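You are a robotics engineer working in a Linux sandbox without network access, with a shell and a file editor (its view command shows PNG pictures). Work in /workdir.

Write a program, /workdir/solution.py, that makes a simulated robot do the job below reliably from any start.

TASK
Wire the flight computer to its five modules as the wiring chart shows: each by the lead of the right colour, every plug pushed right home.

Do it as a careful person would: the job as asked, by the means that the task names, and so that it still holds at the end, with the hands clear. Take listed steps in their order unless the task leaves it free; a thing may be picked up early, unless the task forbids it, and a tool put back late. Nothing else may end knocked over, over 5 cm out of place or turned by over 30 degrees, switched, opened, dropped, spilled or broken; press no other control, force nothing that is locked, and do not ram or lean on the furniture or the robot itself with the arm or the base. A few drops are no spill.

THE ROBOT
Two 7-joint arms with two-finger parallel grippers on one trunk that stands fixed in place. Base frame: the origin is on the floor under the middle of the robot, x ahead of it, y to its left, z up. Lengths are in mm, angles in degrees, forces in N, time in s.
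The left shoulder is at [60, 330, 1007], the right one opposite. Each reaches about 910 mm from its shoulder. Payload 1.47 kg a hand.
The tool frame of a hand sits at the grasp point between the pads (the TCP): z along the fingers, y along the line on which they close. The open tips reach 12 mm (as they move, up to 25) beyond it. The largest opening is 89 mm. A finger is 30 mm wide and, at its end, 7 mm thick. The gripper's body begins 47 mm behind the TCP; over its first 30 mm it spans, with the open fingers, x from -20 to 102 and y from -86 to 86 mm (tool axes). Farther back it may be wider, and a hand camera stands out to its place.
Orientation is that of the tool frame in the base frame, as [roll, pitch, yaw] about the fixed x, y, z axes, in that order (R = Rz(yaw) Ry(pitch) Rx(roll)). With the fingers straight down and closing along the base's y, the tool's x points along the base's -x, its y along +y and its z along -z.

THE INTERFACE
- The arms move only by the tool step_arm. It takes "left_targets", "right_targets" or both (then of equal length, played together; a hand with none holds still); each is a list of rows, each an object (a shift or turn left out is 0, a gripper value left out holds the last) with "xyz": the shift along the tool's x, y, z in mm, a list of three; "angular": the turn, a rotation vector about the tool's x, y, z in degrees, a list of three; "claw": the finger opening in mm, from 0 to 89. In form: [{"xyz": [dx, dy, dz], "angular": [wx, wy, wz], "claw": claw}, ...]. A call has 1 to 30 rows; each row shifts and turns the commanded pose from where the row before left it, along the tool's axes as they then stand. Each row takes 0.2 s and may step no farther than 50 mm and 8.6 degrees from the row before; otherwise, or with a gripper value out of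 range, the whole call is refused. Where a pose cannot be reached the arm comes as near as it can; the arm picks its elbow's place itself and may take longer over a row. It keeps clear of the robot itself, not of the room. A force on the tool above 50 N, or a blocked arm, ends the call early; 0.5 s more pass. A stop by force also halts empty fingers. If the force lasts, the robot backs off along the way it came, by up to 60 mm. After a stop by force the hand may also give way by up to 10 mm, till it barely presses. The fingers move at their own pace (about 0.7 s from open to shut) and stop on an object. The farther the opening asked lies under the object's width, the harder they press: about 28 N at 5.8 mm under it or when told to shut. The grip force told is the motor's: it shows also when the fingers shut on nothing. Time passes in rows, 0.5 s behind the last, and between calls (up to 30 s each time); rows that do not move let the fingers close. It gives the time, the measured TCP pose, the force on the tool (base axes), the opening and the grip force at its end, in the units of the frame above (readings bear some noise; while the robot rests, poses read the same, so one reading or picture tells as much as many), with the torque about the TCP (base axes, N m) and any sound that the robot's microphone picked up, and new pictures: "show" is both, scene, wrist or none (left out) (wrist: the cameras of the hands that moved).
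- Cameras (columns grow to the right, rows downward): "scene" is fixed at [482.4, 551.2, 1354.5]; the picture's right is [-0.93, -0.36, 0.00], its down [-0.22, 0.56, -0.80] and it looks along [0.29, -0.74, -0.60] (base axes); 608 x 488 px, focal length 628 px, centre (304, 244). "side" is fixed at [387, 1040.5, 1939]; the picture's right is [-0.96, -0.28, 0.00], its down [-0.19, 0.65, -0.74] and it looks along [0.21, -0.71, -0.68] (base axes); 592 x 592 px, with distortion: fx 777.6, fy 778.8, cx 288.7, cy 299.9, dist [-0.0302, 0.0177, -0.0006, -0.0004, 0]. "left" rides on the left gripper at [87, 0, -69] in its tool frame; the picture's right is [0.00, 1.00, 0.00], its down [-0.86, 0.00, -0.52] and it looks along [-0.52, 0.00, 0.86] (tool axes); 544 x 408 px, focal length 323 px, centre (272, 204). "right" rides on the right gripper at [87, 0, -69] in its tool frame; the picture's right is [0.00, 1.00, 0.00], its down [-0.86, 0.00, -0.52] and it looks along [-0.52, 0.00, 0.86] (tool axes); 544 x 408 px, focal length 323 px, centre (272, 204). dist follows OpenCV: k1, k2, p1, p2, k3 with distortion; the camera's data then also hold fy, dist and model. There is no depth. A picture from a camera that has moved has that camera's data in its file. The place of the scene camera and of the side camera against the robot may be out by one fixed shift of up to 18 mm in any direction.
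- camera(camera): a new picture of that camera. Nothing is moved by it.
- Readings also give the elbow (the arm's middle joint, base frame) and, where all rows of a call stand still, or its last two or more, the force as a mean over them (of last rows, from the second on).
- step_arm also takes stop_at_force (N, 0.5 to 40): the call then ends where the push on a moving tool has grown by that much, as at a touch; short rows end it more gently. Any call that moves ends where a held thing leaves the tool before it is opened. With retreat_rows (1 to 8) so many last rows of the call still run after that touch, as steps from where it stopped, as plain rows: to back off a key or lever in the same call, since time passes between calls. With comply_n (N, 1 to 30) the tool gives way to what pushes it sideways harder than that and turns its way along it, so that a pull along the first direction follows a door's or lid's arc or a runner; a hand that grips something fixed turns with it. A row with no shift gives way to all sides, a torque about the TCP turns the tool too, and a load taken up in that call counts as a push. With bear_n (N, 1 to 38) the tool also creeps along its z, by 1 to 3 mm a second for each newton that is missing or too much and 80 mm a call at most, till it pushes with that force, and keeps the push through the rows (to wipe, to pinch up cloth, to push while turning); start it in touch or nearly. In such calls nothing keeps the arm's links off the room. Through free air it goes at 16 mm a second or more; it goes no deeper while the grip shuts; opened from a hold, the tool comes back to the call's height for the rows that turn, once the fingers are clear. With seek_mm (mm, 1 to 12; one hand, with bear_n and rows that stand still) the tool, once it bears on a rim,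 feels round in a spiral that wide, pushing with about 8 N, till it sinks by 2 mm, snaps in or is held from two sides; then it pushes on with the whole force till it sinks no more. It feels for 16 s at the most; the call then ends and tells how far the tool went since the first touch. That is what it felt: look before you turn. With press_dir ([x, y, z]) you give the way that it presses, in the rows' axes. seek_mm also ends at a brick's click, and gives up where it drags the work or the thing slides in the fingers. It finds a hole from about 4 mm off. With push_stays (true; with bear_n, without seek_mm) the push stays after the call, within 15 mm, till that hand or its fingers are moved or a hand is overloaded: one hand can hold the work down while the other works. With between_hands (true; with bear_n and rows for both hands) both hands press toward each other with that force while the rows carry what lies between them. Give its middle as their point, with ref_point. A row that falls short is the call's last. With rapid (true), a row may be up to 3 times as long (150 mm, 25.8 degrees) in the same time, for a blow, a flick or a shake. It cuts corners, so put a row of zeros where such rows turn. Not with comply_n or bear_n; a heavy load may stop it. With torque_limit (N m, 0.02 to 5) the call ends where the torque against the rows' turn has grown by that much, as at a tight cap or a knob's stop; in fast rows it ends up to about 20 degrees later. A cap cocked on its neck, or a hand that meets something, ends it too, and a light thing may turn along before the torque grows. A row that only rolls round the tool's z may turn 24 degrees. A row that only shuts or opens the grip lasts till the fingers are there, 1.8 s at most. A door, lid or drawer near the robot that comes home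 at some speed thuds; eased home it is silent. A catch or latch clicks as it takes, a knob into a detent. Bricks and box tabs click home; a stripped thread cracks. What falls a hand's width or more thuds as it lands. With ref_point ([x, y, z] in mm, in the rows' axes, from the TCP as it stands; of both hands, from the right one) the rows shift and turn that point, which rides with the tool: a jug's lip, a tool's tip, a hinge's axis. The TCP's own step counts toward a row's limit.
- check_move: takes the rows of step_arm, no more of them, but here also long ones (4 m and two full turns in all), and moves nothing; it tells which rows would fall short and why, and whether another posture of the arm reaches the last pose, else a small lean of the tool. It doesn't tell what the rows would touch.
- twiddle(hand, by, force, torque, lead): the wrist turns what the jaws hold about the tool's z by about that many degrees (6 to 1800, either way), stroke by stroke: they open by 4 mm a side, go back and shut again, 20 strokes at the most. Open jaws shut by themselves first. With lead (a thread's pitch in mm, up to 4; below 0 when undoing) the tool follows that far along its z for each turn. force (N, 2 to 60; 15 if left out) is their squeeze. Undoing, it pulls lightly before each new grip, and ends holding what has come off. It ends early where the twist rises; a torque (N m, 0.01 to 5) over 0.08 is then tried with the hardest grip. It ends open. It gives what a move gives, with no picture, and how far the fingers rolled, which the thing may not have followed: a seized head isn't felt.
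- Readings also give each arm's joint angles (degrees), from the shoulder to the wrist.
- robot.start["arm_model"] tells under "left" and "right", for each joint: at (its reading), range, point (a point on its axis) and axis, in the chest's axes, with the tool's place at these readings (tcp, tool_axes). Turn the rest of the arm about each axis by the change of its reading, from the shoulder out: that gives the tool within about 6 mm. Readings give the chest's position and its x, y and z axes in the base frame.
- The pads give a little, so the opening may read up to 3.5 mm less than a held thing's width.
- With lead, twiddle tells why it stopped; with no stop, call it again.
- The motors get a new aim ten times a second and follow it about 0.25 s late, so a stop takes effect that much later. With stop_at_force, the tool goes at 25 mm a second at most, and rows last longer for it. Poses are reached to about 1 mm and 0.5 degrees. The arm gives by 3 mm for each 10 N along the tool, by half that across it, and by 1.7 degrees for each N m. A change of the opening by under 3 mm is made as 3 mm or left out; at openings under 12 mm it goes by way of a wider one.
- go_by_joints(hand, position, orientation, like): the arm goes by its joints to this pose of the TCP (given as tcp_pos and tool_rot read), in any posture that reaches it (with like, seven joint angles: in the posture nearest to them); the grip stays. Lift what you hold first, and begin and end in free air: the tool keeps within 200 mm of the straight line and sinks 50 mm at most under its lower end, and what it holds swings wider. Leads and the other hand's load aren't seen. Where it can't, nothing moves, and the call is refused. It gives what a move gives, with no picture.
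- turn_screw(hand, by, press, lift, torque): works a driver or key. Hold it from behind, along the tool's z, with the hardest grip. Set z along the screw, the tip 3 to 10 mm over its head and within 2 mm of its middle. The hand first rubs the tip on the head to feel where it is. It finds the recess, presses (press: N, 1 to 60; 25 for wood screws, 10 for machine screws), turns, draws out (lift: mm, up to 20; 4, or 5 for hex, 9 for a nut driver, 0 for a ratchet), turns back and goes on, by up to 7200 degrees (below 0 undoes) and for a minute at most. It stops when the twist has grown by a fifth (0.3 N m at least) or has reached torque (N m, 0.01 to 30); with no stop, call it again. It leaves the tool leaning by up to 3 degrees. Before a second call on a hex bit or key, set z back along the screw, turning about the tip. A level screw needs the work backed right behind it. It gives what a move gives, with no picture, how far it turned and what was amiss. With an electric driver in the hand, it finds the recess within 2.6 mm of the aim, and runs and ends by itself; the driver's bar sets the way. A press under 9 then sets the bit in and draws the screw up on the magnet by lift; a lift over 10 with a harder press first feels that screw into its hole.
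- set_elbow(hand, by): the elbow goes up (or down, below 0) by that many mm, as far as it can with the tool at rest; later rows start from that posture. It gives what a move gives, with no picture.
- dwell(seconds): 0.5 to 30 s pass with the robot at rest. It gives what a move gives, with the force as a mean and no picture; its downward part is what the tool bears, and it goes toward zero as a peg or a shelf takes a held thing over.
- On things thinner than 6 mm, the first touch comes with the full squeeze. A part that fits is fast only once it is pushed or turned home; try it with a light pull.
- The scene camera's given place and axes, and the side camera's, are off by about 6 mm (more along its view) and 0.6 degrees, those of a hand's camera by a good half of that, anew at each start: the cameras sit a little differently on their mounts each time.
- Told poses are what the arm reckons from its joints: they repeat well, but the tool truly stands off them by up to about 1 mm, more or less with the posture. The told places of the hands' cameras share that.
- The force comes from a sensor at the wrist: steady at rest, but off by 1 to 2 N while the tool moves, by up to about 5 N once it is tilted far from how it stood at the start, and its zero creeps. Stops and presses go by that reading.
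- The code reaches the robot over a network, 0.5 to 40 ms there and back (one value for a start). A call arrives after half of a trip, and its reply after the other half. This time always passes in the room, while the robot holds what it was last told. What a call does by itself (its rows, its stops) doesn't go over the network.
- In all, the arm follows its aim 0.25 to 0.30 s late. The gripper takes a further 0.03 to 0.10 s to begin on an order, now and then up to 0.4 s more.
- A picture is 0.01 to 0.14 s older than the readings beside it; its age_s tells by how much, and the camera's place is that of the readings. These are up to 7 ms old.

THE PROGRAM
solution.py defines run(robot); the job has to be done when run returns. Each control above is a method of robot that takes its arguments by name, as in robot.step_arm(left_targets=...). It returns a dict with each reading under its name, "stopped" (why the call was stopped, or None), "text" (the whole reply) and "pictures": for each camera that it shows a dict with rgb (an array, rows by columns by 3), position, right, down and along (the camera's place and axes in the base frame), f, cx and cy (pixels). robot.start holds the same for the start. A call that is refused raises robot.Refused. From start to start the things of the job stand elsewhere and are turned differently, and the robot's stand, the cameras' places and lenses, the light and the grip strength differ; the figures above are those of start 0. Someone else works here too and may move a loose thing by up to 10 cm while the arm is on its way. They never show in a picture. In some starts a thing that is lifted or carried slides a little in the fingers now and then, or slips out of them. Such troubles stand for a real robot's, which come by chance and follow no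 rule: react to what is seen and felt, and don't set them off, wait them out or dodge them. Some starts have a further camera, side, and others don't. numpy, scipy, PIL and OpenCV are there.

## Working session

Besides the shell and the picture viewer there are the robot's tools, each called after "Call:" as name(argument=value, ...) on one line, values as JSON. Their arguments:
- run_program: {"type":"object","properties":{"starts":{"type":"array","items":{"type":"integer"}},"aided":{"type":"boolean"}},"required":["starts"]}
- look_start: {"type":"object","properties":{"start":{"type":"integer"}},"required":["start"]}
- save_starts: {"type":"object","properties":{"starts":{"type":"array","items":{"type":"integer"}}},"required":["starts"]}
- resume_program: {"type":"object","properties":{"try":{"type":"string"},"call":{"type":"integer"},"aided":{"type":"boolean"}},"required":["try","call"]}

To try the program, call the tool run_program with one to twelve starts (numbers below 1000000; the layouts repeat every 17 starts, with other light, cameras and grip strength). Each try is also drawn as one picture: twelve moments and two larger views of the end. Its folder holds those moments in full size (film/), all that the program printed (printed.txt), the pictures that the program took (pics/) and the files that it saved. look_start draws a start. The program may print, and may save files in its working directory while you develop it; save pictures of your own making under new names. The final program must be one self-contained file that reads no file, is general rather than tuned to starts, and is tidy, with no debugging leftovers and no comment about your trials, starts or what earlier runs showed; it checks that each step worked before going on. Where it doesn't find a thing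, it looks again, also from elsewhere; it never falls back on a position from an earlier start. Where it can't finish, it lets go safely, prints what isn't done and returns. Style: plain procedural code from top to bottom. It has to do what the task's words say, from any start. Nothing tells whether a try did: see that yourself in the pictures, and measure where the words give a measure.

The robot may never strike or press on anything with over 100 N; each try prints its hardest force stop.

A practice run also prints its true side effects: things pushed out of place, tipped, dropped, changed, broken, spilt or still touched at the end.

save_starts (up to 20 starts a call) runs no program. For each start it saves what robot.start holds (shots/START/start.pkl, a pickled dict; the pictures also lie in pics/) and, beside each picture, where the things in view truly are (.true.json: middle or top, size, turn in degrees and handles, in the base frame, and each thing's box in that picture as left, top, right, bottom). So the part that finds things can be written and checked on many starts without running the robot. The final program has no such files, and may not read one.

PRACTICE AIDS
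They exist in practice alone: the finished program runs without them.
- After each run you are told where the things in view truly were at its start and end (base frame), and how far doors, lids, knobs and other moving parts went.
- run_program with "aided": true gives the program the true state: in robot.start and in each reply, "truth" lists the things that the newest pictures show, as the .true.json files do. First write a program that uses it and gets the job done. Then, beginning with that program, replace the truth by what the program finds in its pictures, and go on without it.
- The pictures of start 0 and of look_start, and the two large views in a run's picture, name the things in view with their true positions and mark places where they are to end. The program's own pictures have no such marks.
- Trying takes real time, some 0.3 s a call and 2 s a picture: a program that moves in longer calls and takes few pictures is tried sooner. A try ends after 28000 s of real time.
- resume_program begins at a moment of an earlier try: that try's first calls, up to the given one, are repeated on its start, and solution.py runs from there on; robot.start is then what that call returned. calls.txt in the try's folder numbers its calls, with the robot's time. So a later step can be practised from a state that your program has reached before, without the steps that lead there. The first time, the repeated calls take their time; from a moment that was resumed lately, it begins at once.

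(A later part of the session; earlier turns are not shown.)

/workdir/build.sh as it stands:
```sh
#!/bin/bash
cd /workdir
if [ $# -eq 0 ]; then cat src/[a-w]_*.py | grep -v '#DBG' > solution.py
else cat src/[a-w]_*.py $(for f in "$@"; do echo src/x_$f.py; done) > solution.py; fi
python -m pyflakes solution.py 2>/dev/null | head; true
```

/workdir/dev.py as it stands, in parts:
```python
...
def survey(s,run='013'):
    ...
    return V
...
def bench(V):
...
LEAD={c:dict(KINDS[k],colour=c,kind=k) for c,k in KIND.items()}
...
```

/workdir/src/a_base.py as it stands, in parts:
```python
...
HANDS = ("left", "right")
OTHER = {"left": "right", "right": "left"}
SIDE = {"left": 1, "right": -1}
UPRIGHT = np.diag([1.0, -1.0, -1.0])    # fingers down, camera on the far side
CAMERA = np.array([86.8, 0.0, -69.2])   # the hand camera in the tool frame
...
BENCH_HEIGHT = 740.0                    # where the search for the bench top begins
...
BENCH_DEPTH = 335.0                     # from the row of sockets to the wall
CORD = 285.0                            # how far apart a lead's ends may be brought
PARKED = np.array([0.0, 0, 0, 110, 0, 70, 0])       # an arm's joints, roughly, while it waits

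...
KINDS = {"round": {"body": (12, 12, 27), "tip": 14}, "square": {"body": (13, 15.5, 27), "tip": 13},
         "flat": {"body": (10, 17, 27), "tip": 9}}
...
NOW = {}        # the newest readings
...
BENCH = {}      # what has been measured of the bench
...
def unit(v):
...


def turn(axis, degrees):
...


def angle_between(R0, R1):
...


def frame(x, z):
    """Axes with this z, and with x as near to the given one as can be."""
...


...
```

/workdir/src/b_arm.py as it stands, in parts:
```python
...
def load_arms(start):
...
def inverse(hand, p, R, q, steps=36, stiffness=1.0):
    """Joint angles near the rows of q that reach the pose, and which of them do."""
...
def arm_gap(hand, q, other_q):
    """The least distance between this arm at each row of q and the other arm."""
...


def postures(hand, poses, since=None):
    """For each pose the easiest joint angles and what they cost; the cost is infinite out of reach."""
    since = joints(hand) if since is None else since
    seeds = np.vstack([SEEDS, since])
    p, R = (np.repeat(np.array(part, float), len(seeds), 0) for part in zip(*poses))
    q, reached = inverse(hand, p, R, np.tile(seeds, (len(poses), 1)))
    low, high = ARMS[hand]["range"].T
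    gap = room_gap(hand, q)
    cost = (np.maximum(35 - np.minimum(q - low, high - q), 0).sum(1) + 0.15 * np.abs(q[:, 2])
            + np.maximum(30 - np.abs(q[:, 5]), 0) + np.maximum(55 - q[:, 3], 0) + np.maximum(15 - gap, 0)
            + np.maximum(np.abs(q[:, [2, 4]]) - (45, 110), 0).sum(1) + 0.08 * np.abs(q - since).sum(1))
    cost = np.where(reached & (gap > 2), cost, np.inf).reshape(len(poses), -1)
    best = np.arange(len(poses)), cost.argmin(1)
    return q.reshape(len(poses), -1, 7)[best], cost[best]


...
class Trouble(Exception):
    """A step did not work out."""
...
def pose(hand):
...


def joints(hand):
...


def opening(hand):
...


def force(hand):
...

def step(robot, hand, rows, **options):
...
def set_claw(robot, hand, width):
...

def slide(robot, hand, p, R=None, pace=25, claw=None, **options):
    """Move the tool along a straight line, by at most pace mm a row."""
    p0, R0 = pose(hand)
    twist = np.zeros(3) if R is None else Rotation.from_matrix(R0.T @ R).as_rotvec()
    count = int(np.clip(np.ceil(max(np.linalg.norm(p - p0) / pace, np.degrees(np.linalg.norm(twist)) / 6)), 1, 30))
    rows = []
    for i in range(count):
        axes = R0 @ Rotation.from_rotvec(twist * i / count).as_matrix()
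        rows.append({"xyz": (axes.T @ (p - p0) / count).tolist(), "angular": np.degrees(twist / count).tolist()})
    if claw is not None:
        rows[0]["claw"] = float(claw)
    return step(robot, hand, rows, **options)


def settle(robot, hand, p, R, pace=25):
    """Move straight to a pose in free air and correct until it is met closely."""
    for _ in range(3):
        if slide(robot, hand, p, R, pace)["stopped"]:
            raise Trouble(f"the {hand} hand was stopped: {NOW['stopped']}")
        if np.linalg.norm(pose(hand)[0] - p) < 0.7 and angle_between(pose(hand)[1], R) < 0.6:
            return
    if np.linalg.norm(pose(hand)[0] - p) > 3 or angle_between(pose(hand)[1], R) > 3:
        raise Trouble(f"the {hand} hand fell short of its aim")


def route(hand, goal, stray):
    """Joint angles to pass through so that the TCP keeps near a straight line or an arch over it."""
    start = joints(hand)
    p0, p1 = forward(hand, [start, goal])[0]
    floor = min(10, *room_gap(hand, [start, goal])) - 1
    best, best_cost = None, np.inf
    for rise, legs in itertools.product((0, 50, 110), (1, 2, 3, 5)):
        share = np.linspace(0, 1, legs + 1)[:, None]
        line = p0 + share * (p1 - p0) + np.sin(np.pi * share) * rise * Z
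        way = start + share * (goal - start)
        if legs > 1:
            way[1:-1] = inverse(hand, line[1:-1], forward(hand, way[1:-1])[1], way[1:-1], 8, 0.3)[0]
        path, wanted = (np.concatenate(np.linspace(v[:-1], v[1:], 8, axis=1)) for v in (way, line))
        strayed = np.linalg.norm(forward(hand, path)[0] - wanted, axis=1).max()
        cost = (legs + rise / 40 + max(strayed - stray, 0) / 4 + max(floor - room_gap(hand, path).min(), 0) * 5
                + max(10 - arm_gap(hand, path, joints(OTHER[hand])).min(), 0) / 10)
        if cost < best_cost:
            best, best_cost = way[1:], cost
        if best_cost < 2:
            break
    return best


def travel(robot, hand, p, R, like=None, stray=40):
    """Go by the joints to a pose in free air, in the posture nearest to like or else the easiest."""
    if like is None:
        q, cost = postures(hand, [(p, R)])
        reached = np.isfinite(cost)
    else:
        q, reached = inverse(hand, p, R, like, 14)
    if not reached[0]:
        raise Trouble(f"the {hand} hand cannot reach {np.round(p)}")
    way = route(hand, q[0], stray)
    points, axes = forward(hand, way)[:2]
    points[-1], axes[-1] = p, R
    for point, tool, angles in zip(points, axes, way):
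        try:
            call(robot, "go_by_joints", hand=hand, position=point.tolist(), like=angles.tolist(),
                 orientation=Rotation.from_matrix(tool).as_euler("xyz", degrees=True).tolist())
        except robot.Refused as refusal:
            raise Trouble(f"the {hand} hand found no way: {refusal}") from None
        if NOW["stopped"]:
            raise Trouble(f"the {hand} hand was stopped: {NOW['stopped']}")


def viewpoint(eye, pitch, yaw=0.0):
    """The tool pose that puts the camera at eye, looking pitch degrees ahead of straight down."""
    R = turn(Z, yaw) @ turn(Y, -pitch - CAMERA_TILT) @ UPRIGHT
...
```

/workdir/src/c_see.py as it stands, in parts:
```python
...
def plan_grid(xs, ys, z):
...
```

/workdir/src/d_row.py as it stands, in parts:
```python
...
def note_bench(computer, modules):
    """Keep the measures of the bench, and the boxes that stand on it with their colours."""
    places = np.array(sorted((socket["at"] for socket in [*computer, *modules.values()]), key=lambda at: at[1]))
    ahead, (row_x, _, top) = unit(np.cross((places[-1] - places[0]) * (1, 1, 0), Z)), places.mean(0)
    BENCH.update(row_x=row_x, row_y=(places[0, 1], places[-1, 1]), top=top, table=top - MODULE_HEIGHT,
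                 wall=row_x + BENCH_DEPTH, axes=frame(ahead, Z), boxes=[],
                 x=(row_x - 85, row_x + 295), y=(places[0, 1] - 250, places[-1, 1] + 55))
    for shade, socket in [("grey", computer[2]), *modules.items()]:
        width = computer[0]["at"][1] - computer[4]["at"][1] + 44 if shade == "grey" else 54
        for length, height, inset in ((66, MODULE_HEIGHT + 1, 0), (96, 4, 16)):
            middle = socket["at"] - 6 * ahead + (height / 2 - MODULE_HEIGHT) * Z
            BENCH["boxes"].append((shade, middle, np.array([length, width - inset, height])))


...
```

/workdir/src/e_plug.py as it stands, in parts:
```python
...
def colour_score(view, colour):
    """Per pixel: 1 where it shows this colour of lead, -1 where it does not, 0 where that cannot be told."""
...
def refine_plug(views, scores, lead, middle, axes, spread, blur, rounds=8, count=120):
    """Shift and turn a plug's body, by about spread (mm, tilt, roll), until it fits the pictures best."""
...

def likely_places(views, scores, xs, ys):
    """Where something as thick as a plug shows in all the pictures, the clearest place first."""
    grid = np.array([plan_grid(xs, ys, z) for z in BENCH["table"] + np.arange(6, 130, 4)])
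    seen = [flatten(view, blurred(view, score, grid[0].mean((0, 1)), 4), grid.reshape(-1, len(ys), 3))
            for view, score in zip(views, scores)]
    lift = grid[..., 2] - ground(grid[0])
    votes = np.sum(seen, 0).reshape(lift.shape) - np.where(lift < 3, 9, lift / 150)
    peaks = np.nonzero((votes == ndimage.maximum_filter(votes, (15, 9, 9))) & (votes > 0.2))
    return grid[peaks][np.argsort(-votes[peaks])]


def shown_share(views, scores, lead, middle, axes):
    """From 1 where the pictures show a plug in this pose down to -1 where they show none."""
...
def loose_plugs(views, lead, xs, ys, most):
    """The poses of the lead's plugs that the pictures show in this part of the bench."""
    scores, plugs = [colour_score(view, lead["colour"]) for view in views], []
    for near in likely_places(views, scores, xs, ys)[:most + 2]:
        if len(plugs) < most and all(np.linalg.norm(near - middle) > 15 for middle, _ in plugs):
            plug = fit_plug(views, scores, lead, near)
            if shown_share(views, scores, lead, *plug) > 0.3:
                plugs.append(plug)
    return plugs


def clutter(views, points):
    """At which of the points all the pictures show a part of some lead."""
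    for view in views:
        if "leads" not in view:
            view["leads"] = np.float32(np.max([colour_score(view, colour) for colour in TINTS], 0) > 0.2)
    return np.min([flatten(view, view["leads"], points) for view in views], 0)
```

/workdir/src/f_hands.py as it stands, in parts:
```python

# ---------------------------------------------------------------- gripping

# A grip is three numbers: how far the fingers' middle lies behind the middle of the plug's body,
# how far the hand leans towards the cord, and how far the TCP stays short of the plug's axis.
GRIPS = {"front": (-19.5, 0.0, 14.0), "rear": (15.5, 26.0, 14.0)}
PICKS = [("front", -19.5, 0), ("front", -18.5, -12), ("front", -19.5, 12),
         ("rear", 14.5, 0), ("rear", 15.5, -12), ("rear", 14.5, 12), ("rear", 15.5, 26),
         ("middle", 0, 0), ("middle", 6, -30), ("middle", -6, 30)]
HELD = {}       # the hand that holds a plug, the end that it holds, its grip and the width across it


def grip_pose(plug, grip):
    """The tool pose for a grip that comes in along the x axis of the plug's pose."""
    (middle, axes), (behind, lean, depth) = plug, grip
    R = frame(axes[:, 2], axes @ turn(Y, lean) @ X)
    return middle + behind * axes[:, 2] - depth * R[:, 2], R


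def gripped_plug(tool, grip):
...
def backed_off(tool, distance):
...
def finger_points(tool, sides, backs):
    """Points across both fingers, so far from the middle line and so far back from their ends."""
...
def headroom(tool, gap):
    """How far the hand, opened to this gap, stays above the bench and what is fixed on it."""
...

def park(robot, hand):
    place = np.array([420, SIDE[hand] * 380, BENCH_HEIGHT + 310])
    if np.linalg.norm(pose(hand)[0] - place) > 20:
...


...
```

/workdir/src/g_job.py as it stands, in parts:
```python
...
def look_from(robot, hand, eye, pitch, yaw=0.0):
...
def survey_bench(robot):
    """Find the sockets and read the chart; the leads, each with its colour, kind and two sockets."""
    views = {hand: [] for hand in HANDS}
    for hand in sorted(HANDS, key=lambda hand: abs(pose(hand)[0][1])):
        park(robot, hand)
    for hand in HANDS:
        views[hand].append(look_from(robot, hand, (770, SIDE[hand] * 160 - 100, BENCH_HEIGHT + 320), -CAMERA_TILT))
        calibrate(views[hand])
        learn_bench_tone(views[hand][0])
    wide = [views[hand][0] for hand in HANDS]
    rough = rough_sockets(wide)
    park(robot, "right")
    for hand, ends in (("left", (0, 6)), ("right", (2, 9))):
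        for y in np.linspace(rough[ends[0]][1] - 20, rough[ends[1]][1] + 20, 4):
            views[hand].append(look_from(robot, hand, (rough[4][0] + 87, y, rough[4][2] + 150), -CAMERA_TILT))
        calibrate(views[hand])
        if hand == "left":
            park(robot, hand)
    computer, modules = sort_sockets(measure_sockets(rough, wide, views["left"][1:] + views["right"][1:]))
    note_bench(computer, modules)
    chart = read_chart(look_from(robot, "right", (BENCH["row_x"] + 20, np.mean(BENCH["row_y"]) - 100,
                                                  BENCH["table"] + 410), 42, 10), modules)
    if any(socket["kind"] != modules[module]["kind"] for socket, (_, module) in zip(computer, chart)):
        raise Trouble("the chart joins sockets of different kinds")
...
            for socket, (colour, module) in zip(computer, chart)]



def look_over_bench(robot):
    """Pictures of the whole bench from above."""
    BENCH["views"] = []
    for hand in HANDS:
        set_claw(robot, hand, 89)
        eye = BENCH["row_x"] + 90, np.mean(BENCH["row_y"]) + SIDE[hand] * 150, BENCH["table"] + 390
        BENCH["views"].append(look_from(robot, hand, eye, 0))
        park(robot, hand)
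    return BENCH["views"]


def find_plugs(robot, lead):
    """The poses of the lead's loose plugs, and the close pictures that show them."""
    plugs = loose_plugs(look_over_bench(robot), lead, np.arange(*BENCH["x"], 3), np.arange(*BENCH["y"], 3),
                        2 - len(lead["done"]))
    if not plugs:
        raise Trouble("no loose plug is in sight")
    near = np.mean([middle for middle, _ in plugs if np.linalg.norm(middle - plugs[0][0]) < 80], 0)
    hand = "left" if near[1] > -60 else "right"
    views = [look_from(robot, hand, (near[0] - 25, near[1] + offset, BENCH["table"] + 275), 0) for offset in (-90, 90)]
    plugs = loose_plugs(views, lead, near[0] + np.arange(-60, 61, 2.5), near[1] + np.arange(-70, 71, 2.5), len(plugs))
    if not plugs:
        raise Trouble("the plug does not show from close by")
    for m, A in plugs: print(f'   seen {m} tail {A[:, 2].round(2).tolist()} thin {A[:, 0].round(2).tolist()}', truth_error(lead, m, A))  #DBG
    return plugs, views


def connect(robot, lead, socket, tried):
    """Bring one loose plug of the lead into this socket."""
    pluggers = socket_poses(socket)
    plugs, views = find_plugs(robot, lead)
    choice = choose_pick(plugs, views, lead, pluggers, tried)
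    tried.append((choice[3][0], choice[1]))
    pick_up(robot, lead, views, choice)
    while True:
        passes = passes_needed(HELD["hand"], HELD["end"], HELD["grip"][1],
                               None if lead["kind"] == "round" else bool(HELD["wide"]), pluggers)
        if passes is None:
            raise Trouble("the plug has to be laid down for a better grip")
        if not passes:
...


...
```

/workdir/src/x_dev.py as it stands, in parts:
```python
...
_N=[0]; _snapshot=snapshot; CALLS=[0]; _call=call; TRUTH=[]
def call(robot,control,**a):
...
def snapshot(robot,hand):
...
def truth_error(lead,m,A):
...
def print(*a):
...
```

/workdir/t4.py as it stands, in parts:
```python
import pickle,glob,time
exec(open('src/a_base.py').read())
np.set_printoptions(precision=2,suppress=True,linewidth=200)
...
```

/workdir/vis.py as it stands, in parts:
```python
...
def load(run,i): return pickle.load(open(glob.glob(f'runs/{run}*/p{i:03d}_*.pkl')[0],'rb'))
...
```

View /workdir/v/a.png

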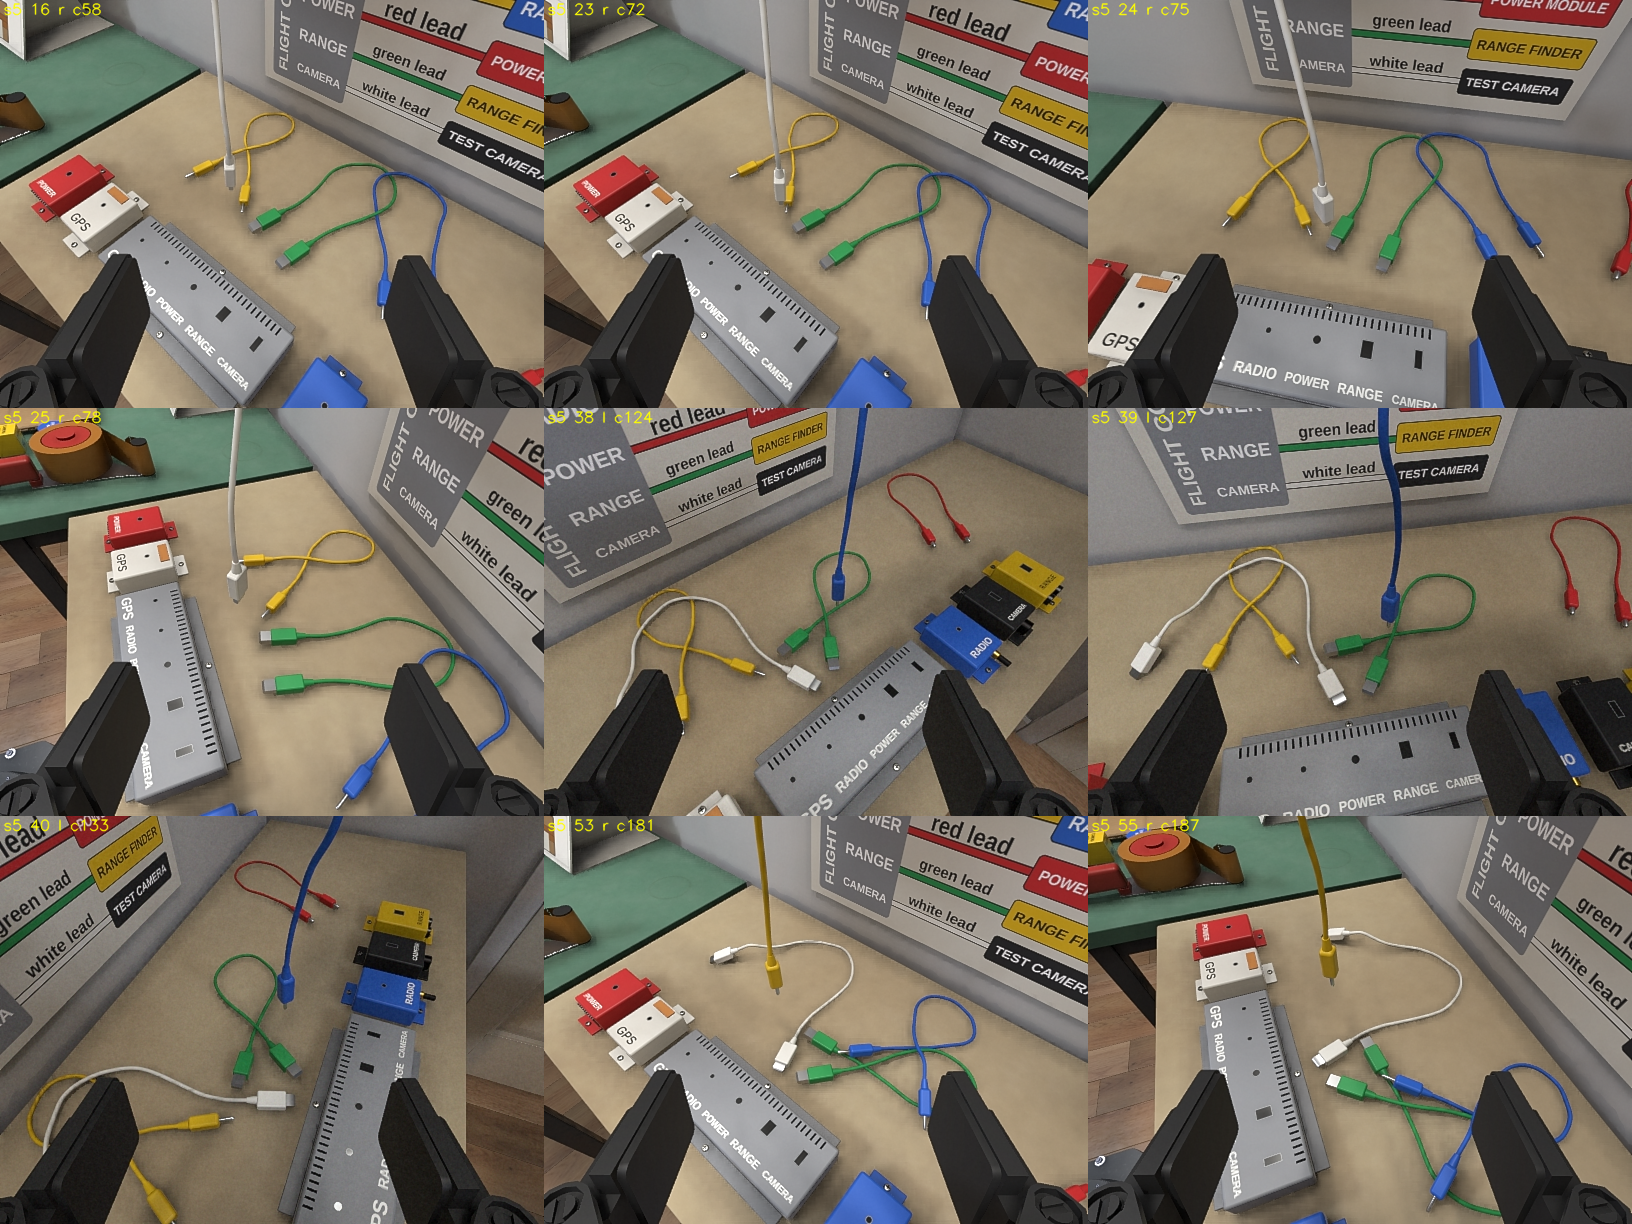

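```bash
cd /workdir
python - <<'E'
s=open('src/b_arm.py').read()
i=s.index('def slide('); j=s.index('def settle(')
s=s[:i]+'''def slide_hands(robot, goals, pace=25, **options):
    """Move one tool or both along straight lines to these poses, by at most pace mm a row."""
    moves = {hand: (pose(hand)[1], p - pose(hand)[0], Rotation.from_matrix(pose(hand)[1].T @ R).as_rotvec(True))
             for hand, (p, R) in goals.items()}
    count = max(max(np.linalg.norm(shift) / pace, np.linalg.norm(twist) / 6) for _, shift, twist in moves.values())
    count = int(np.clip(np.ceil(count), 1, 30))
    for hand, (R, shift, twist) in moves.items():
        axes = R @ Rotation.from_rotvec(np.outer(np.arange(count) / count, twist), degrees=True).as_matrix()
        options[hand + "_targets"] = [{"xyz": row.tolist(), "angular": (twist / count).tolist()}
                                      for row in shift / count @ axes]
    if call(robot, "step_arm", **options)["stopped"]:
        raise Trouble(f"a move was stopped: {NOW['stopped']}")


def slide(robot, hand, p, R=None, pace=25, **options):
    slide_hands(robot, {hand: (p, pose(hand)[1] if R is None else R)}, pace, **options)


def is_at(hand, tool, distance, angle):
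    return np.linalg.norm(pose(hand)[0] - tool[0]) < distance and angle_between(pose(hand)[1], tool[1]) < angle


'''+s[j:]
i=s.index('def settle('); j=s.index('def route(')
s=s[:i]+'''def settle(robot, hand, tool):
    """Correct the tool's pose in free air until it is met closely."""
    for _ in range(3):
        if is_at(hand, tool, 0.7, 0.6):
            return
        slide(robot, hand, *tool)
    if not is_at(hand, tool, 2.5, 2.5):
        raise Trouble(f"the {hand} hand fell short of its aim")


'''+s[j:]
s=s.replace('''        except robot.Refused as refusal:
            raise Trouble(f"the {hand} hand found no way: {refusal}") from None
        if NOW["stopped"]:
            raise Trouble(f"the {hand} hand was stopped: {NOW['stopped']}")
''','''        except robot.Refused as refusal:
            print(f'   !! refused {hand} {pose(hand)[0]} {joints(hand).round()} -> {point} {angles.round()} other {pose(OTHER[hand])[0]} gap {arm_gap(hand, np.linspace(joints(hand), angles, 8), joints(OTHER[hand])).round()} {refusal}')  #DBG
            slide(robot, hand, point, tool)
        if NOW["stopped"]:
            raise Trouble(f"a move was stopped: {NOW['stopped']}")
    if not is_at(hand, (p, R), 10, 10):
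        raise Trouble(f"the {hand} hand did not get to {np.round(p)}")
''')
s=s.replace("cost = np.where(reached & (gap > 2), cost, np.inf)","cost = np.where(reached & (gap > 2) & (q[:, 3] > 42), cost, np.inf)")
open('src/b_arm.py','w').write(s)

s=open('src/f_hands.py').read()
i=s.index('def grip_pose'); j=s.index('def park')
geometry=s[i:j]
open('src/f_hands.py','w').write('''

# ---------------------------------------------------------------- gripping

# A grip is three numbers: how far the fingers' middle lies behind the middle of the plug's body,
# how far the hand leans towards the cord, and how far the TCP stays short of the plug's axis.
# A plug is plugged in with the "rear" grip, across its thin side. It is held out to be taken
# that way with the "front" grip, across its wide side. Any other grip only serves to "carry" it.
GRIPS = {"front": (-19.5, 8.0, 14.0), "rear": (15.5, 26.0, 14.0)}
PICKS = [("front", -19.5, 0), ("front", -18.5, -12), ("front", -19.5, 12),
         ("carry", 0, 0), ("carry", -12, 0), ("carry", 12, 0), ("carry", 3, -15), ("carry", -3, 15),
         ("carry", 6, -30), ("carry", -6, 30)]
HELD = {}       # for each hand that holds a plug: what its grip is good for, and the grip


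'''+geometry+'''def rise(robot, hand):
    """Lift the hand straight up until it is above the cords."""
    if pose(hand)[0][2] < BENCH["top"] + 160:
        slide(robot, hand, np.array([*pose(hand)[0][:2], BENCH["top"] + 170]))


def park(robot, hand):
    place = np.array([420, SIDE[hand] * 380, BENCH_HEIGHT + 310])
    if np.linalg.norm(pose(hand)[0] - place) > 20:
        travel(robot, hand, place, UPRIGHT, like=PARKED, stray=80)


def advance(robot, hand, tool):
    """Move the last stretch, ready to stop at a touch."""
    slide(robot, hand, *tool, stop_at_force=12)
    settle(robot, hand, tool)


def open_for(robot, hand, lead):
    set_claw(robot, hand, lead["body"][1] + 14)


def let_go(robot, hand, lead):
    HELD.pop(hand, None)
    open_for(robot, hand, lead)
    slide(robot, hand, *backed_off(pose(hand), 70))


def shut_on(robot, hand, use, grip):
    set_claw(robot, hand, 0)
    if opening(hand) < 7:
        raise Trouble(f"the {hand} hand missed the plug")
    HELD[hand] = {"use": use, "grip": grip}


def check_holds(lead):
    """Tell from the fingers' opening whether each hand still holds its plug, and holds it squarely."""
    for hand, hold in list(HELD.items()):
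        if opening(hand) < 2:
            print(f"The {lead['colour']} lead has slipped out of the {hand} hand.")
            del HELD[hand]
        elif hold["use"] != "carry" and not -1.2 < opening(hand) - lead["body"][hold["use"] == "front"] < 1.0:
            print(f'   !! askew {hand} {hold["use"]} {opening(hand)}')  #DBG
            hold["use"] = "carry"


def holds(hand):
    return HELD[hand]["use"] if hand in HELD else None


def held_out(hand, place, yaw, slope):
    """The pose of a plug that this hand holds at a place, its cord rising towards the other hand's side."""
    return np.asarray(place, float), turn(Z, -SIDE[hand] * yaw) @ turn(Y, -slope) @ frame(-Z, X)


def best_for_both(hand, options):
    """Of options (cost, this hand's pose, the other hand's pose), the best one's poses and postures."""
    costs, mine, others = zip(*options)
    (q, effort), (other_q, other_effort) = postures(hand, mine), postures(OTHER[hand], others)
    costs = costs + effort + other_effort + 3 * np.maximum(-arm_gap(hand, q, other_q), 0)
    best = costs.argmin()
    if not np.isfinite(costs[best]):
        raise Trouble("there is no place that both hands reach")
    print(f'   both #{best} cost {costs[best]:.0f} {hand} {mine[best][0]} {q[best].round()} other {others[best][0]} {other_q[best].round()}')  #DBG
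    return mine[best], q[best], others[best], other_q[best]


# ---------------------------------------------------------------- picking a lead up

def choose_pick(plugs, views, lead):
    """The best way to take one of these plugs: hand, use, grip, the plug's pose for that grip, posture."""
    gap, options = lead["body"][1] + 14, []
    for (middle, axes), (use, behind, lean), swing in itertools.product(plugs, PICKS, (0, -8, 8, *range(30, 331, 30))):
        plug = middle, frame(-Z + 0.05 * X, axes[:, 2]) @ turn(Z, swing)
        tool = grip_pose(plug, (behind, lean, 14))
        if tool[1][2, 2] > -0.25:
            continue
        depth = next((d for d in np.arange(14, 23.6, 0.5) if headroom(backed_off(tool, d - 14), gap) > 1.2), None)
        if depth is None:
            continue
        tool = backed_off(tool, depth - 14)
        roll = np.degrees(np.arccos(min(abs(axes[:, 0] @ plug[1][:, 0]), 1)))
        askew = min(roll, 90 - roll) if lead["kind"] == "round" or use == "carry" else roll
        blocked = clutter(views, finger_points(tool, np.arange(lead["body"][1] / 2 + 3, gap / 2 + 8, 2),
                                               range(3, 70, 6))).mean(1).max()
        again = sum(np.linalg.norm(tool[0] - place) < 10 for place in lead["tried"])
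        cost = (300 * blocked + 6 * max(depth - 20.5, 0) + 0.5 * askew + 15 * (1 + tool[1][2, 2])
                + 0.2 * abs(lean) + 60 * again)
        for hand in HANDS if use == "carry" else [lead["helper"]]:
            options.append((cost + (45 + abs(behind)) * (use == "carry"), hand, use, (behind, lean, depth), plug, tool))
    best, best_cost = None, np.inf
    for hand in HANDS:
        mine = sorted((option for option in options if option[1] == hand), key=lambda option: option[0])[:80]
        qs, efforts = postures(hand, [option[5] for option in mine], PARKED) if mine else ([], [])
        for (cost, *choice, tool), q, effort in zip(mine, qs, efforts):
            if cost + 0.3 * effort < best_cost and inverse(hand, *backed_off(tool, 60), q, 14)[1][0]:
                best, best_cost = (*choice, q), cost + 0.3 * effort
    if best is None:
        raise Trouble("the plug cannot be reached")
    print(f'   choice {best[0]} {best[1]} {np.array(best[2])} cost {best_cost:.0f} way {best[3][1][:, 0].round(2).tolist()} q {best[4].round()}')  #DBG
    return best


def look_again(robot, hand, lead, views, plug):
    """One more picture from just before the plug; its pose, if it is still where it was."""
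    views = views + [snapshot(robot, hand)] * 2
    scores = [colour_score(view, lead["colour"]) for view in views]
    middle, axes, _ = refine_plug(views, scores, lead, *plug, (1, 3, 15), 0.9)
    print(f'   relook {middle - plug[0]} tail {axes[:, 2].round(2).tolist()} share {shown_share(views[-1:], scores[-1:], lead, middle, axes):.2f}', truth_error(lead, middle, axes))  #DBG
    if shown_share(views[-1:], scores[-1:], lead, middle, axes) < 0.3:
        raise Trouble("the plug is no longer where it was")
    return middle, frame(plug[1][:, 0], axes[:, 2])


def pick_up(robot, lead, plugs, views):
    """Take one plug of the lead off the bench."""
    hand, use, grip, plug, q = choose_pick(plugs, views, lead)
    lead["tried"].append(grip_pose(plug, grip)[0])
    park(robot, OTHER[hand])
    open_for(robot, hand, lead)
    travel(robot, hand, *backed_off(grip_pose(plug, grip), 60), like=q)
    tool = grip_pose(look_again(robot, hand, lead, views, plug), grip)
    short = next(d for d in np.arange(-1.5, 200, 0.25) if headroom(backed_off(tool, d), opening(hand)) > 1.2)
    if short > 4:
        raise Trouble("there is no room for the fingers")
    advance(robot, hand, backed_off(tool, short))
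    shut_on(robot, hand, use, (*grip[:2], grip[2] + short))
    print(f'   shut {opening(hand)} F {force(hand)}')  #DBG
    slide(robot, hand, pose(hand)[0] + (-15, 0, 110))


# ---------------------------------------------------------------- from hand to hand

def hang_lead(robot, hand, lead, grip):
    """Lift the lead until its free plug hangs where the other hand can take it with this grip."""
    options, wish = [], lead["sockets"][0]["at"][1] + SIDE[lead["helper"]] * 170
    for y, yaw, height in itertools.product(np.mean(BENCH["row_y"]) + np.arange(-90, 160, 40), (35, 50, 65), (140, 175)):
        hanging = np.array([BENCH["row_x"] + 80, y, BENCH["top"] + height])
        axes = held_out(hand, hanging, yaw, 55)[1]
        above = hanging - HANG_AHEAD * unit(axes[:, 2] * (1, 1, 0)) + HANG_DROP * Z
        options.append((abs(y - wish) / 8 + abs(yaw - 50) / 4 - height / 4, grip_pose((above, axes), HELD[hand]["grip"]),
                        grip_pose((hanging, frame(-SIDE[hand] * axes[:, 1], Z)), grip)))
    tool, q, take, take_q = best_for_both(hand, options)
    if not is_at(hand, tool, 5, 5):
        aside = np.array([*(0.7 * pose(hand)[0] + 0.3 * tool[0])[:2], tool[0][2] - 60])
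        halfway, reached = inverse(hand, aside, tool[1], q, 20)
        if reached[0] and np.linalg.norm((aside - tool[0])[:2]) > 60:
            travel(robot, hand, aside, tool[1], like=halfway[0])
        travel(robot, hand, *tool, like=q)
    return gripped_plug(take, grip), take_q


def take_hanging(robot, hand, lead):
    """Have the other hand lift the lead, and take the plug that hangs from it."""
    use = "front" if hand == lead["helper"] else "rear"
    (near, axes), q = hang_lead(robot, OTHER[hand], lead, GRIPS[use])
    open_for(robot, hand, lead)
    R, views = grip_pose((near, axes), GRIPS["rear"])[1], []
    for side in (1, -1):
        travel(robot, hand, near + axes @ (-125, side * SIDE[hand] * 75, 160) - R @ CAMERA, R, like=q)
        if not views:
            call(robot, "dwell", seconds=3)
        views.append(snapshot(robot, hand))
    middle, seen = hanging_plug(views, lead, near, axes @ turn(Z, 90 * (use == "rear")))
    print(f'   hangs {middle} off {middle - near} tail {seen[:, 2].round(2).tolist()} roll {np.degrees(np.arccos(abs(seen[:, int(use == "rear")] @ axes[:, 0]))):.0f}', truth_error(lead, middle, seen))  #DBG
    ways = [sign * seen[:, k] for k in ((0, 1) if lead["kind"] == "round" else [int(use == "rear")]) for sign in (1, -1)]
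    way = max(ways, key=lambda way: way @ axes[:, 0])
    plug = middle, frame(axes[:, 0] if way @ axes[:, 0] > 0.94 else way, seen[:, 2])
    travel(robot, hand, *backed_off(grip_pose(plug, GRIPS[use]), 60), like=q)
    middle, seen = look_again(robot, hand, lead, views, (middle, seen))
    advance(robot, hand, grip_pose((middle, frame(plug[1][:, 0], seen[:, 2])), GRIPS[use]))
    shut_on(robot, hand, use, GRIPS[use])
    print(f'   shut {opening(hand)} F {force(hand)}')  #DBG


def release_one(robot, hand, lead):
    """With a plug in each hand, bring the two side by side high over the bench and let this hand's plug hang."""
    middle = np.array([BENCH["row_x"] + 60, np.mean(BENCH["row_y"]) + 40, BENCH["top"] + 380])
    goals = {side: grip_pose(held_out(side, middle + SIDE[side] * 110 * Y, 35, 55), HELD[side]["grip"]) for side in HANDS}
    apart = {side: (pose(side)[0] * (1, 0, 1) + (0, goals[side][0][1], 0), pose(side)[1]) for side in HANDS}
    for side in HANDS:
        apart[side][0][2] = np.clip(apart[side][0][2], BENCH["top"] + 170, middle[2])
    slide_hands(robot, apart)
    slide_hands(robot, goals)
    let_go(robot, hand, lead)
    park(robot, hand)


def plan_pass(lead, giver):
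    """Where a plug is passed while the lead's other plug is in its module: both hands' poses and postures."""
    helper, module, options = lead["helper"], lead["sockets"][0]["at"], []
    grips = {hand: GRIPS["front" if hand == helper else "rear"] for hand in HANDS} | {giver: HELD[giver]["grip"]}
    for x, y, yaw, slope in itertools.product((30, 60), (150, 190, 230), (50, 70, 90), (40, 55)):
        middle, axes = held_out(helper, module + (x, SIDE[helper] * y, 165), yaw, slope)
        tools = {helper: grip_pose((middle, axes), grips[helper]),
                 OTHER[helper]: grip_pose((middle, axes @ turn(Z, SIDE[helper] * 90)), grips[OTHER[helper]])}
        options.append((-x / 6 - y / 6 - yaw / 2, tools[giver], tools[OTHER[giver]]))
    return best_for_both(giver, options)


def pass_plug(robot, giver, lead):
    """Let the other hand take the held plug by its free end, from a quarter turn further round."""
    taker, use = OTHER[giver], "rear" if giver == lead["helper"] else "front"
    give, give_q, take, take_q = plan_pass(lead, giver)
    if not is_at(giver, give, 5, 3):
        rise(robot, giver)
        travel(robot, giver, *give, like=give_q, stray=30)
    off = pose(giver)[1] @ give[1].T
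    take = pose(giver)[0] + off @ (take[0] - give[0]), off @ take[1]
    open_for(robot, taker, lead)
    travel(robot, taker, *backed_off(take, 70), like=take_q)
    snapshot(robot, taker)  #DBG
    advance(robot, taker, take)
    shut_on(robot, taker, use, GRIPS[use])
    print(f'   taken {opening(taker)} {opening(giver)} F {force(taker)}')  #DBG
    let_go(robot, giver, lead)
    park(robot, giver)


# ---------------------------------------------------------------- plugging

def seated_grip(socket, hand):
    """The tool pose that holds a plug which is home in this socket."""
    return grip_pose((socket.get(hand, socket["at"]) + 13.5 * Z, BENCH["axes"]), GRIPS["rear"])


def plug_in(robot, lead, socket):
    """Bring the held plug over the socket, feel it in and push it home."""
    hand, helper = OTHER[lead["helper"]], lead["helper"]
    seat, R = seated_grip(socket, hand)
    start, ahead = seat + (lead["tip"] + 4) * Z, BENCH["axes"][:, 0]
    spanned = any(min(ys) < socket["at"][1] < max(ys) for ys in BENCH["spans"])
    side = -40 * ahead if spanned else 30 * ahead
    goals = {hand: (start + side + 110 * Z, R)}
    if helper in HELD:
        goals[helper] = plan_pass(lead, helper)[0]
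    slide_hands(robot, goals)
    slide(robot, hand, start + side + 20 * Z, R)
    slide(robot, hand, start + 12 * Z, R)
    check_holds(lead)
    if holds(hand) != "rear":
        raise Trouble("the plug has shifted in the fingers")
    advance(robot, hand, (start, R))
    snapshot(robot, hand)  #DBG
    t0 = NOW['time']  #DBG
    reply = step(robot, hand, [{}] * 3, bear_n=25, seek_mm=4, press_dir=(R.T @ -Z).tolist())
    print(f"   insert {hand} snap {'snap' in reply['text']} {NOW['time'] - t0:.1f}s end {pose(hand)[0] - seat} turned {angle_between(pose(hand)[1], R):.1f} open {opening(hand)} F {force(hand)} q {joints(hand).round()}", [l[-22:] for l in reply['text'].split('\\n') if 'went' in l])  #DBG
    if "snap" not in reply["text"]:
        HELD[hand]["use"] = "carry"
        slide(robot, hand, pose(hand)[0] + 45 * Z)
        raise Trouble("the plug did not snap in")
    lead["done"].append(socket)
    let_go(robot, hand, lead)
    snapshot(robot, hand)  #DBG
    rise(robot, hand)


def unplug(robot, lead):
    """Take hold of the lead again by the plug that is in a socket, and draw that out."""
    hand = OTHER[lead["helper"]]
    tool = seated_grip(lead["done"][0], hand)
    q = postures(hand, [tool])[0][0]
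    open_for(robot, hand, lead)
    travel(robot, hand, backed_off(tool, 70)[0] + 90 * Z, tool[1], like=q)
    slide(robot, hand, *backed_off(tool, 70))
    advance(robot, hand, tool)
    shut_on(robot, hand, "rear", GRIPS["rear"])
    slide(robot, hand, tool[0] + 25 * Z, pace=4)
    lead["done"].clear()
    rise(robot, hand)
''')

s=open('src/e_plug.py').read()
s=s.replace('''def likely_places(views, scores, xs, ys):
    """Where something as thick as a plug shows in all the pictures, the clearest place first."""
    grid = np.array([plan_grid(xs, ys, z) for z in BENCH["table"] + np.arange(6, 130, 4)])
''','''def likely_places(views, scores, xs, ys, zs):
    """Where something as thick as a plug shows in all the pictures, the clearest place first."""
    grid = np.array([plan_grid(xs, ys, z) for z in zs])
''')
s=s.replace("np.where(lift < 3, 9, lift / 150)","np.where(lift < 3, 9, np.minimum(lift / 150, 0.5))")
s=s.replace("likely_places(views, scores, xs, ys)[:most + 2]",'likely_places(views, scores, xs, ys, BENCH["table"] + np.arange(6, 100, 4))[:most + 2]')
s=s.replace('''def clutter(views''','''def hanging_plug(views, lead, near, axes):
    """The pose of the plug that hangs near this point, and is likely to be turned like these axes."""
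    scores, offsets = [colour_score(view, lead["colour"]) for view in views], np.arange(-60, 61, 2.5)
    for place in likely_places(views, scores, *(near[:, None] + offsets))[:2]:
        middle, upright, _ = refine_plug(views, scores, lead, place, axes, (3, 4, 5), 1.6)
        fits = {roll: refine_plug(views, scores, lead, middle, upright @ turn(Z, roll), (0.8, 3, 10), 0.9)
                for roll in ((0, 45) if lead["kind"] == "round" else (0, 45, 90, -45))}
        plug = fits[max(fits, key=lambda roll: fits[roll][2] * (1.03 if roll == 0 else 1))][:2]
        if shown_share(views, scores, lead, *plug) > 0.4:
            return plug
    raise Trouble("no plug is seen hanging")


def clutter(views''')
open('src/e_plug.py','w').write(s)

s=open('src/a_base.py').read()
s=s.replace('''CORD = 285.0                            # how far apart a lead's ends may be brought
''','''HANG_AHEAD, HANG_DROP = 63.0, 315.0     # where a lead's free plug hangs from the one that is held
''')
open('src/a_base.py','w').write(s)
s=open('src/d_row.py').read()
s=s.replace("boxes=[],","boxes=[], spans=[],")
open('src/d_row.py','w').write(s)

s=open('src/g_job.py').read()
s=s.replace('''(("left", (0, 6)), ("right", (2, 9)))''','''(("left", (0, 5)), ("right", (3, 9)))''')
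s=s.replace('''    return [dict(KINDS[socket["kind"]], kind=socket["kind"], colour=colour, sockets=[socket, modules[module]], done=[])
''','''    return [dict(KINDS[socket["kind"]], kind=socket["kind"], colour=colour, sockets=[modules[module], socket],
                 helper="left" if modules[module]["at"][1] < socket["at"][1] else "right", done=[], tried=[])
''')
s=s.replace('''np.arange(*BENCH["y"], 3),
                        2 - len(lead["done"]))''','''np.arange(*BENCH["y"], 3), 2)''')
s=s.replace('''    BENCH["views"] = []
    for hand in HANDS:
        set_claw(robot, hand, 89)
        eye = BENCH["row_x"] + 90, np.mean(BENCH["row_y"]) + SIDE[hand] * 150, BENCH["table"] + 390
        BENCH["views"].append(look_from(robot, hand, eye, 0))
        park(robot, hand)
    return BENCH["views"]''','''    views = []
    for hand in HANDS:
        park(robot, OTHER[hand])
        set_claw(robot, hand, 89)
        eye = BENCH["row_x"] + 90, np.mean(BENCH["row_y"]) + SIDE[hand] * 150, BENCH["table"] + 390
        views.append(look_from(robot, hand, eye, 0))
    return views''')
s=s.replace('''    hand = "left" if near[1] > -60 else "right"
''','''    hand = "left" if near[1] > -60 else "right"
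    park(robot, OTHER[hand])
''')
s=s[:s.index('def connect')]+'''def work_on(robot, lead):
    """Take the next step with this lead, going by what is plugged in and what the hands hold."""
    helper, plugger = lead["helper"], OTHER[lead["helper"]]
    if lead["done"] and holds(plugger) == "rear":
        plug_in(robot, lead, lead["sockets"][1])
    elif lead["done"] and holds(plugger):
        pass_plug(robot, plugger, lead)
    elif lead["done"] and holds(helper) == "front":
        pass_plug(robot, helper, lead)
    elif lead["done"]:
        unplug(robot, lead)
    elif not HELD:
        pick_up(robot, lead, *find_plugs(robot, lead))
    elif len(HELD) == 1:
        take_hanging(robot, plugger if helper in HELD else helper, lead)
    elif "carry" in (holds(helper), holds(plugger)):
        release_one(robot, helper if holds(helper) == "carry" else plugger, lead)
    else:
        plug_in(robot, lead, lead["sockets"][0])


def clear_idle_hands(robot, lead):
    for hand in HANDS:
        if hand not in HELD and pose(hand)[0][0] > BENCH["row_x"] - 150:
            let_go(robot, hand, lead)
            rise(robot, hand)
            park(robot, hand)


def wire_lead(robot, lead):
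    for _ in range(14):
        print(f"{NOW['time']:.0f}s call {CALLS[0]} pic {_N[0]} {lead['colour']} done {len(lead['done'])} L {holds('left')} R {holds('right')}")  #DBG
        try:
            work_on(robot, lead)
            check_holds(lead)
        except Trouble as trouble:
            print(f"{lead['colour']} lead: {trouble}")
            check_holds(lead)
            clear_idle_hands(robot, lead)
        if len(lead["done"]) == 2:
            BENCH["spans"].append([socket["at"][1] for socket in lead["done"]])
            return True
    return False


def run(robot):
    NOW.update(robot.start)
    load_arms(robot.start)
    leads = survey_bench(robot)
    for lead in sorted(leads, key=lambda lead: abs(lead["sockets"][0]["at"][1] - lead["sockets"][1]["at"][1])):
        if not wire_lead(robot, lead):
            return
    look_over_bench(robot)
    park(robot, "right")
    report(robot)  #DBG
'''
open('src/g_job.py','w').write(s)
s=open('src/x_dev.py').read()
s+='''
def report(robot):
    call(robot,'camera',camera='scene')
    print('  END',[(t['name'][0],t['centre'],t.get('tilt')) for t in NOW.get('truth',[]) if 'plug' in t['name']])
'''
open('src/x_dev.py','w').write(s)
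E
cat > t19.py <<'E'
exec(open('dev.py').read())
st=pickle.load(open('shots/0/start.pkl','rb')); load_arms(st); NOW.update(st)
for h in HANDS: NOW[h+'_joint angles']=PARKED
def travel(robot,hand,p,R,like=None,stray=0): pass
for s in (14,19):
  V=survey(s); comp,mods=bench(V)
  for c,k,m in (('blue',0,'white'),('red',2,'red'),('yellow',1,'blue'),('green',3,'yellow')):
    l=dict(LEAD[c],sockets=[mods[m],comp[k]],helper='left' if mods[m]['at'][1]<comp[k]['at'][1] else 'right'); A=l['helper']; B=OTHER[A]
    print(c,mods[m]['at'])
    HELD.clear(); HELD[A]=dict(use='front',grip=(-19.5,0,20))
    hang_lead(None,A,l,GRIPS['rear']); g=plan_pass(l,A); print('      ways',g[0][1][:,2].round(2).tolist(),g[2][1][:,2].round(2).tolist())
    HELD.clear(); HELD[B]=dict(use='rear',grip=GRIPS['rear']); hang_lead(None,B,l,GRIPS['front'])
E
python t19.py; ./build.sh dev
```

```text
blue [584.1  20.6 769.8]Traceback (most recent call last):
  File "/workdir/t19.py", line 11, in <module>
    hang_lead(None,A,l,GRIPS['rear']); g=plan_pass(l,A); print('      ways',g[0][1][:,2].round(2).tolist(),g[2][1][:,2].round(2).tolist())
    ~~~~~~~~~^^^^^^^^^^^^^^^^^^^^^^^^
  File "/workdir/src/f_hands.py", line 189, in hang_lead
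    tool, q, take, take_q = best_for_both(hand, options)
                            ~~~~~~~~~~~~~^^^^^^^^^^^^^^^
  File "/workdir/src/f_hands.py", line 109, in best_for_both
    raise Trouble("there is no place that both hands reach")
Trouble: there is no place that both hands reach
```

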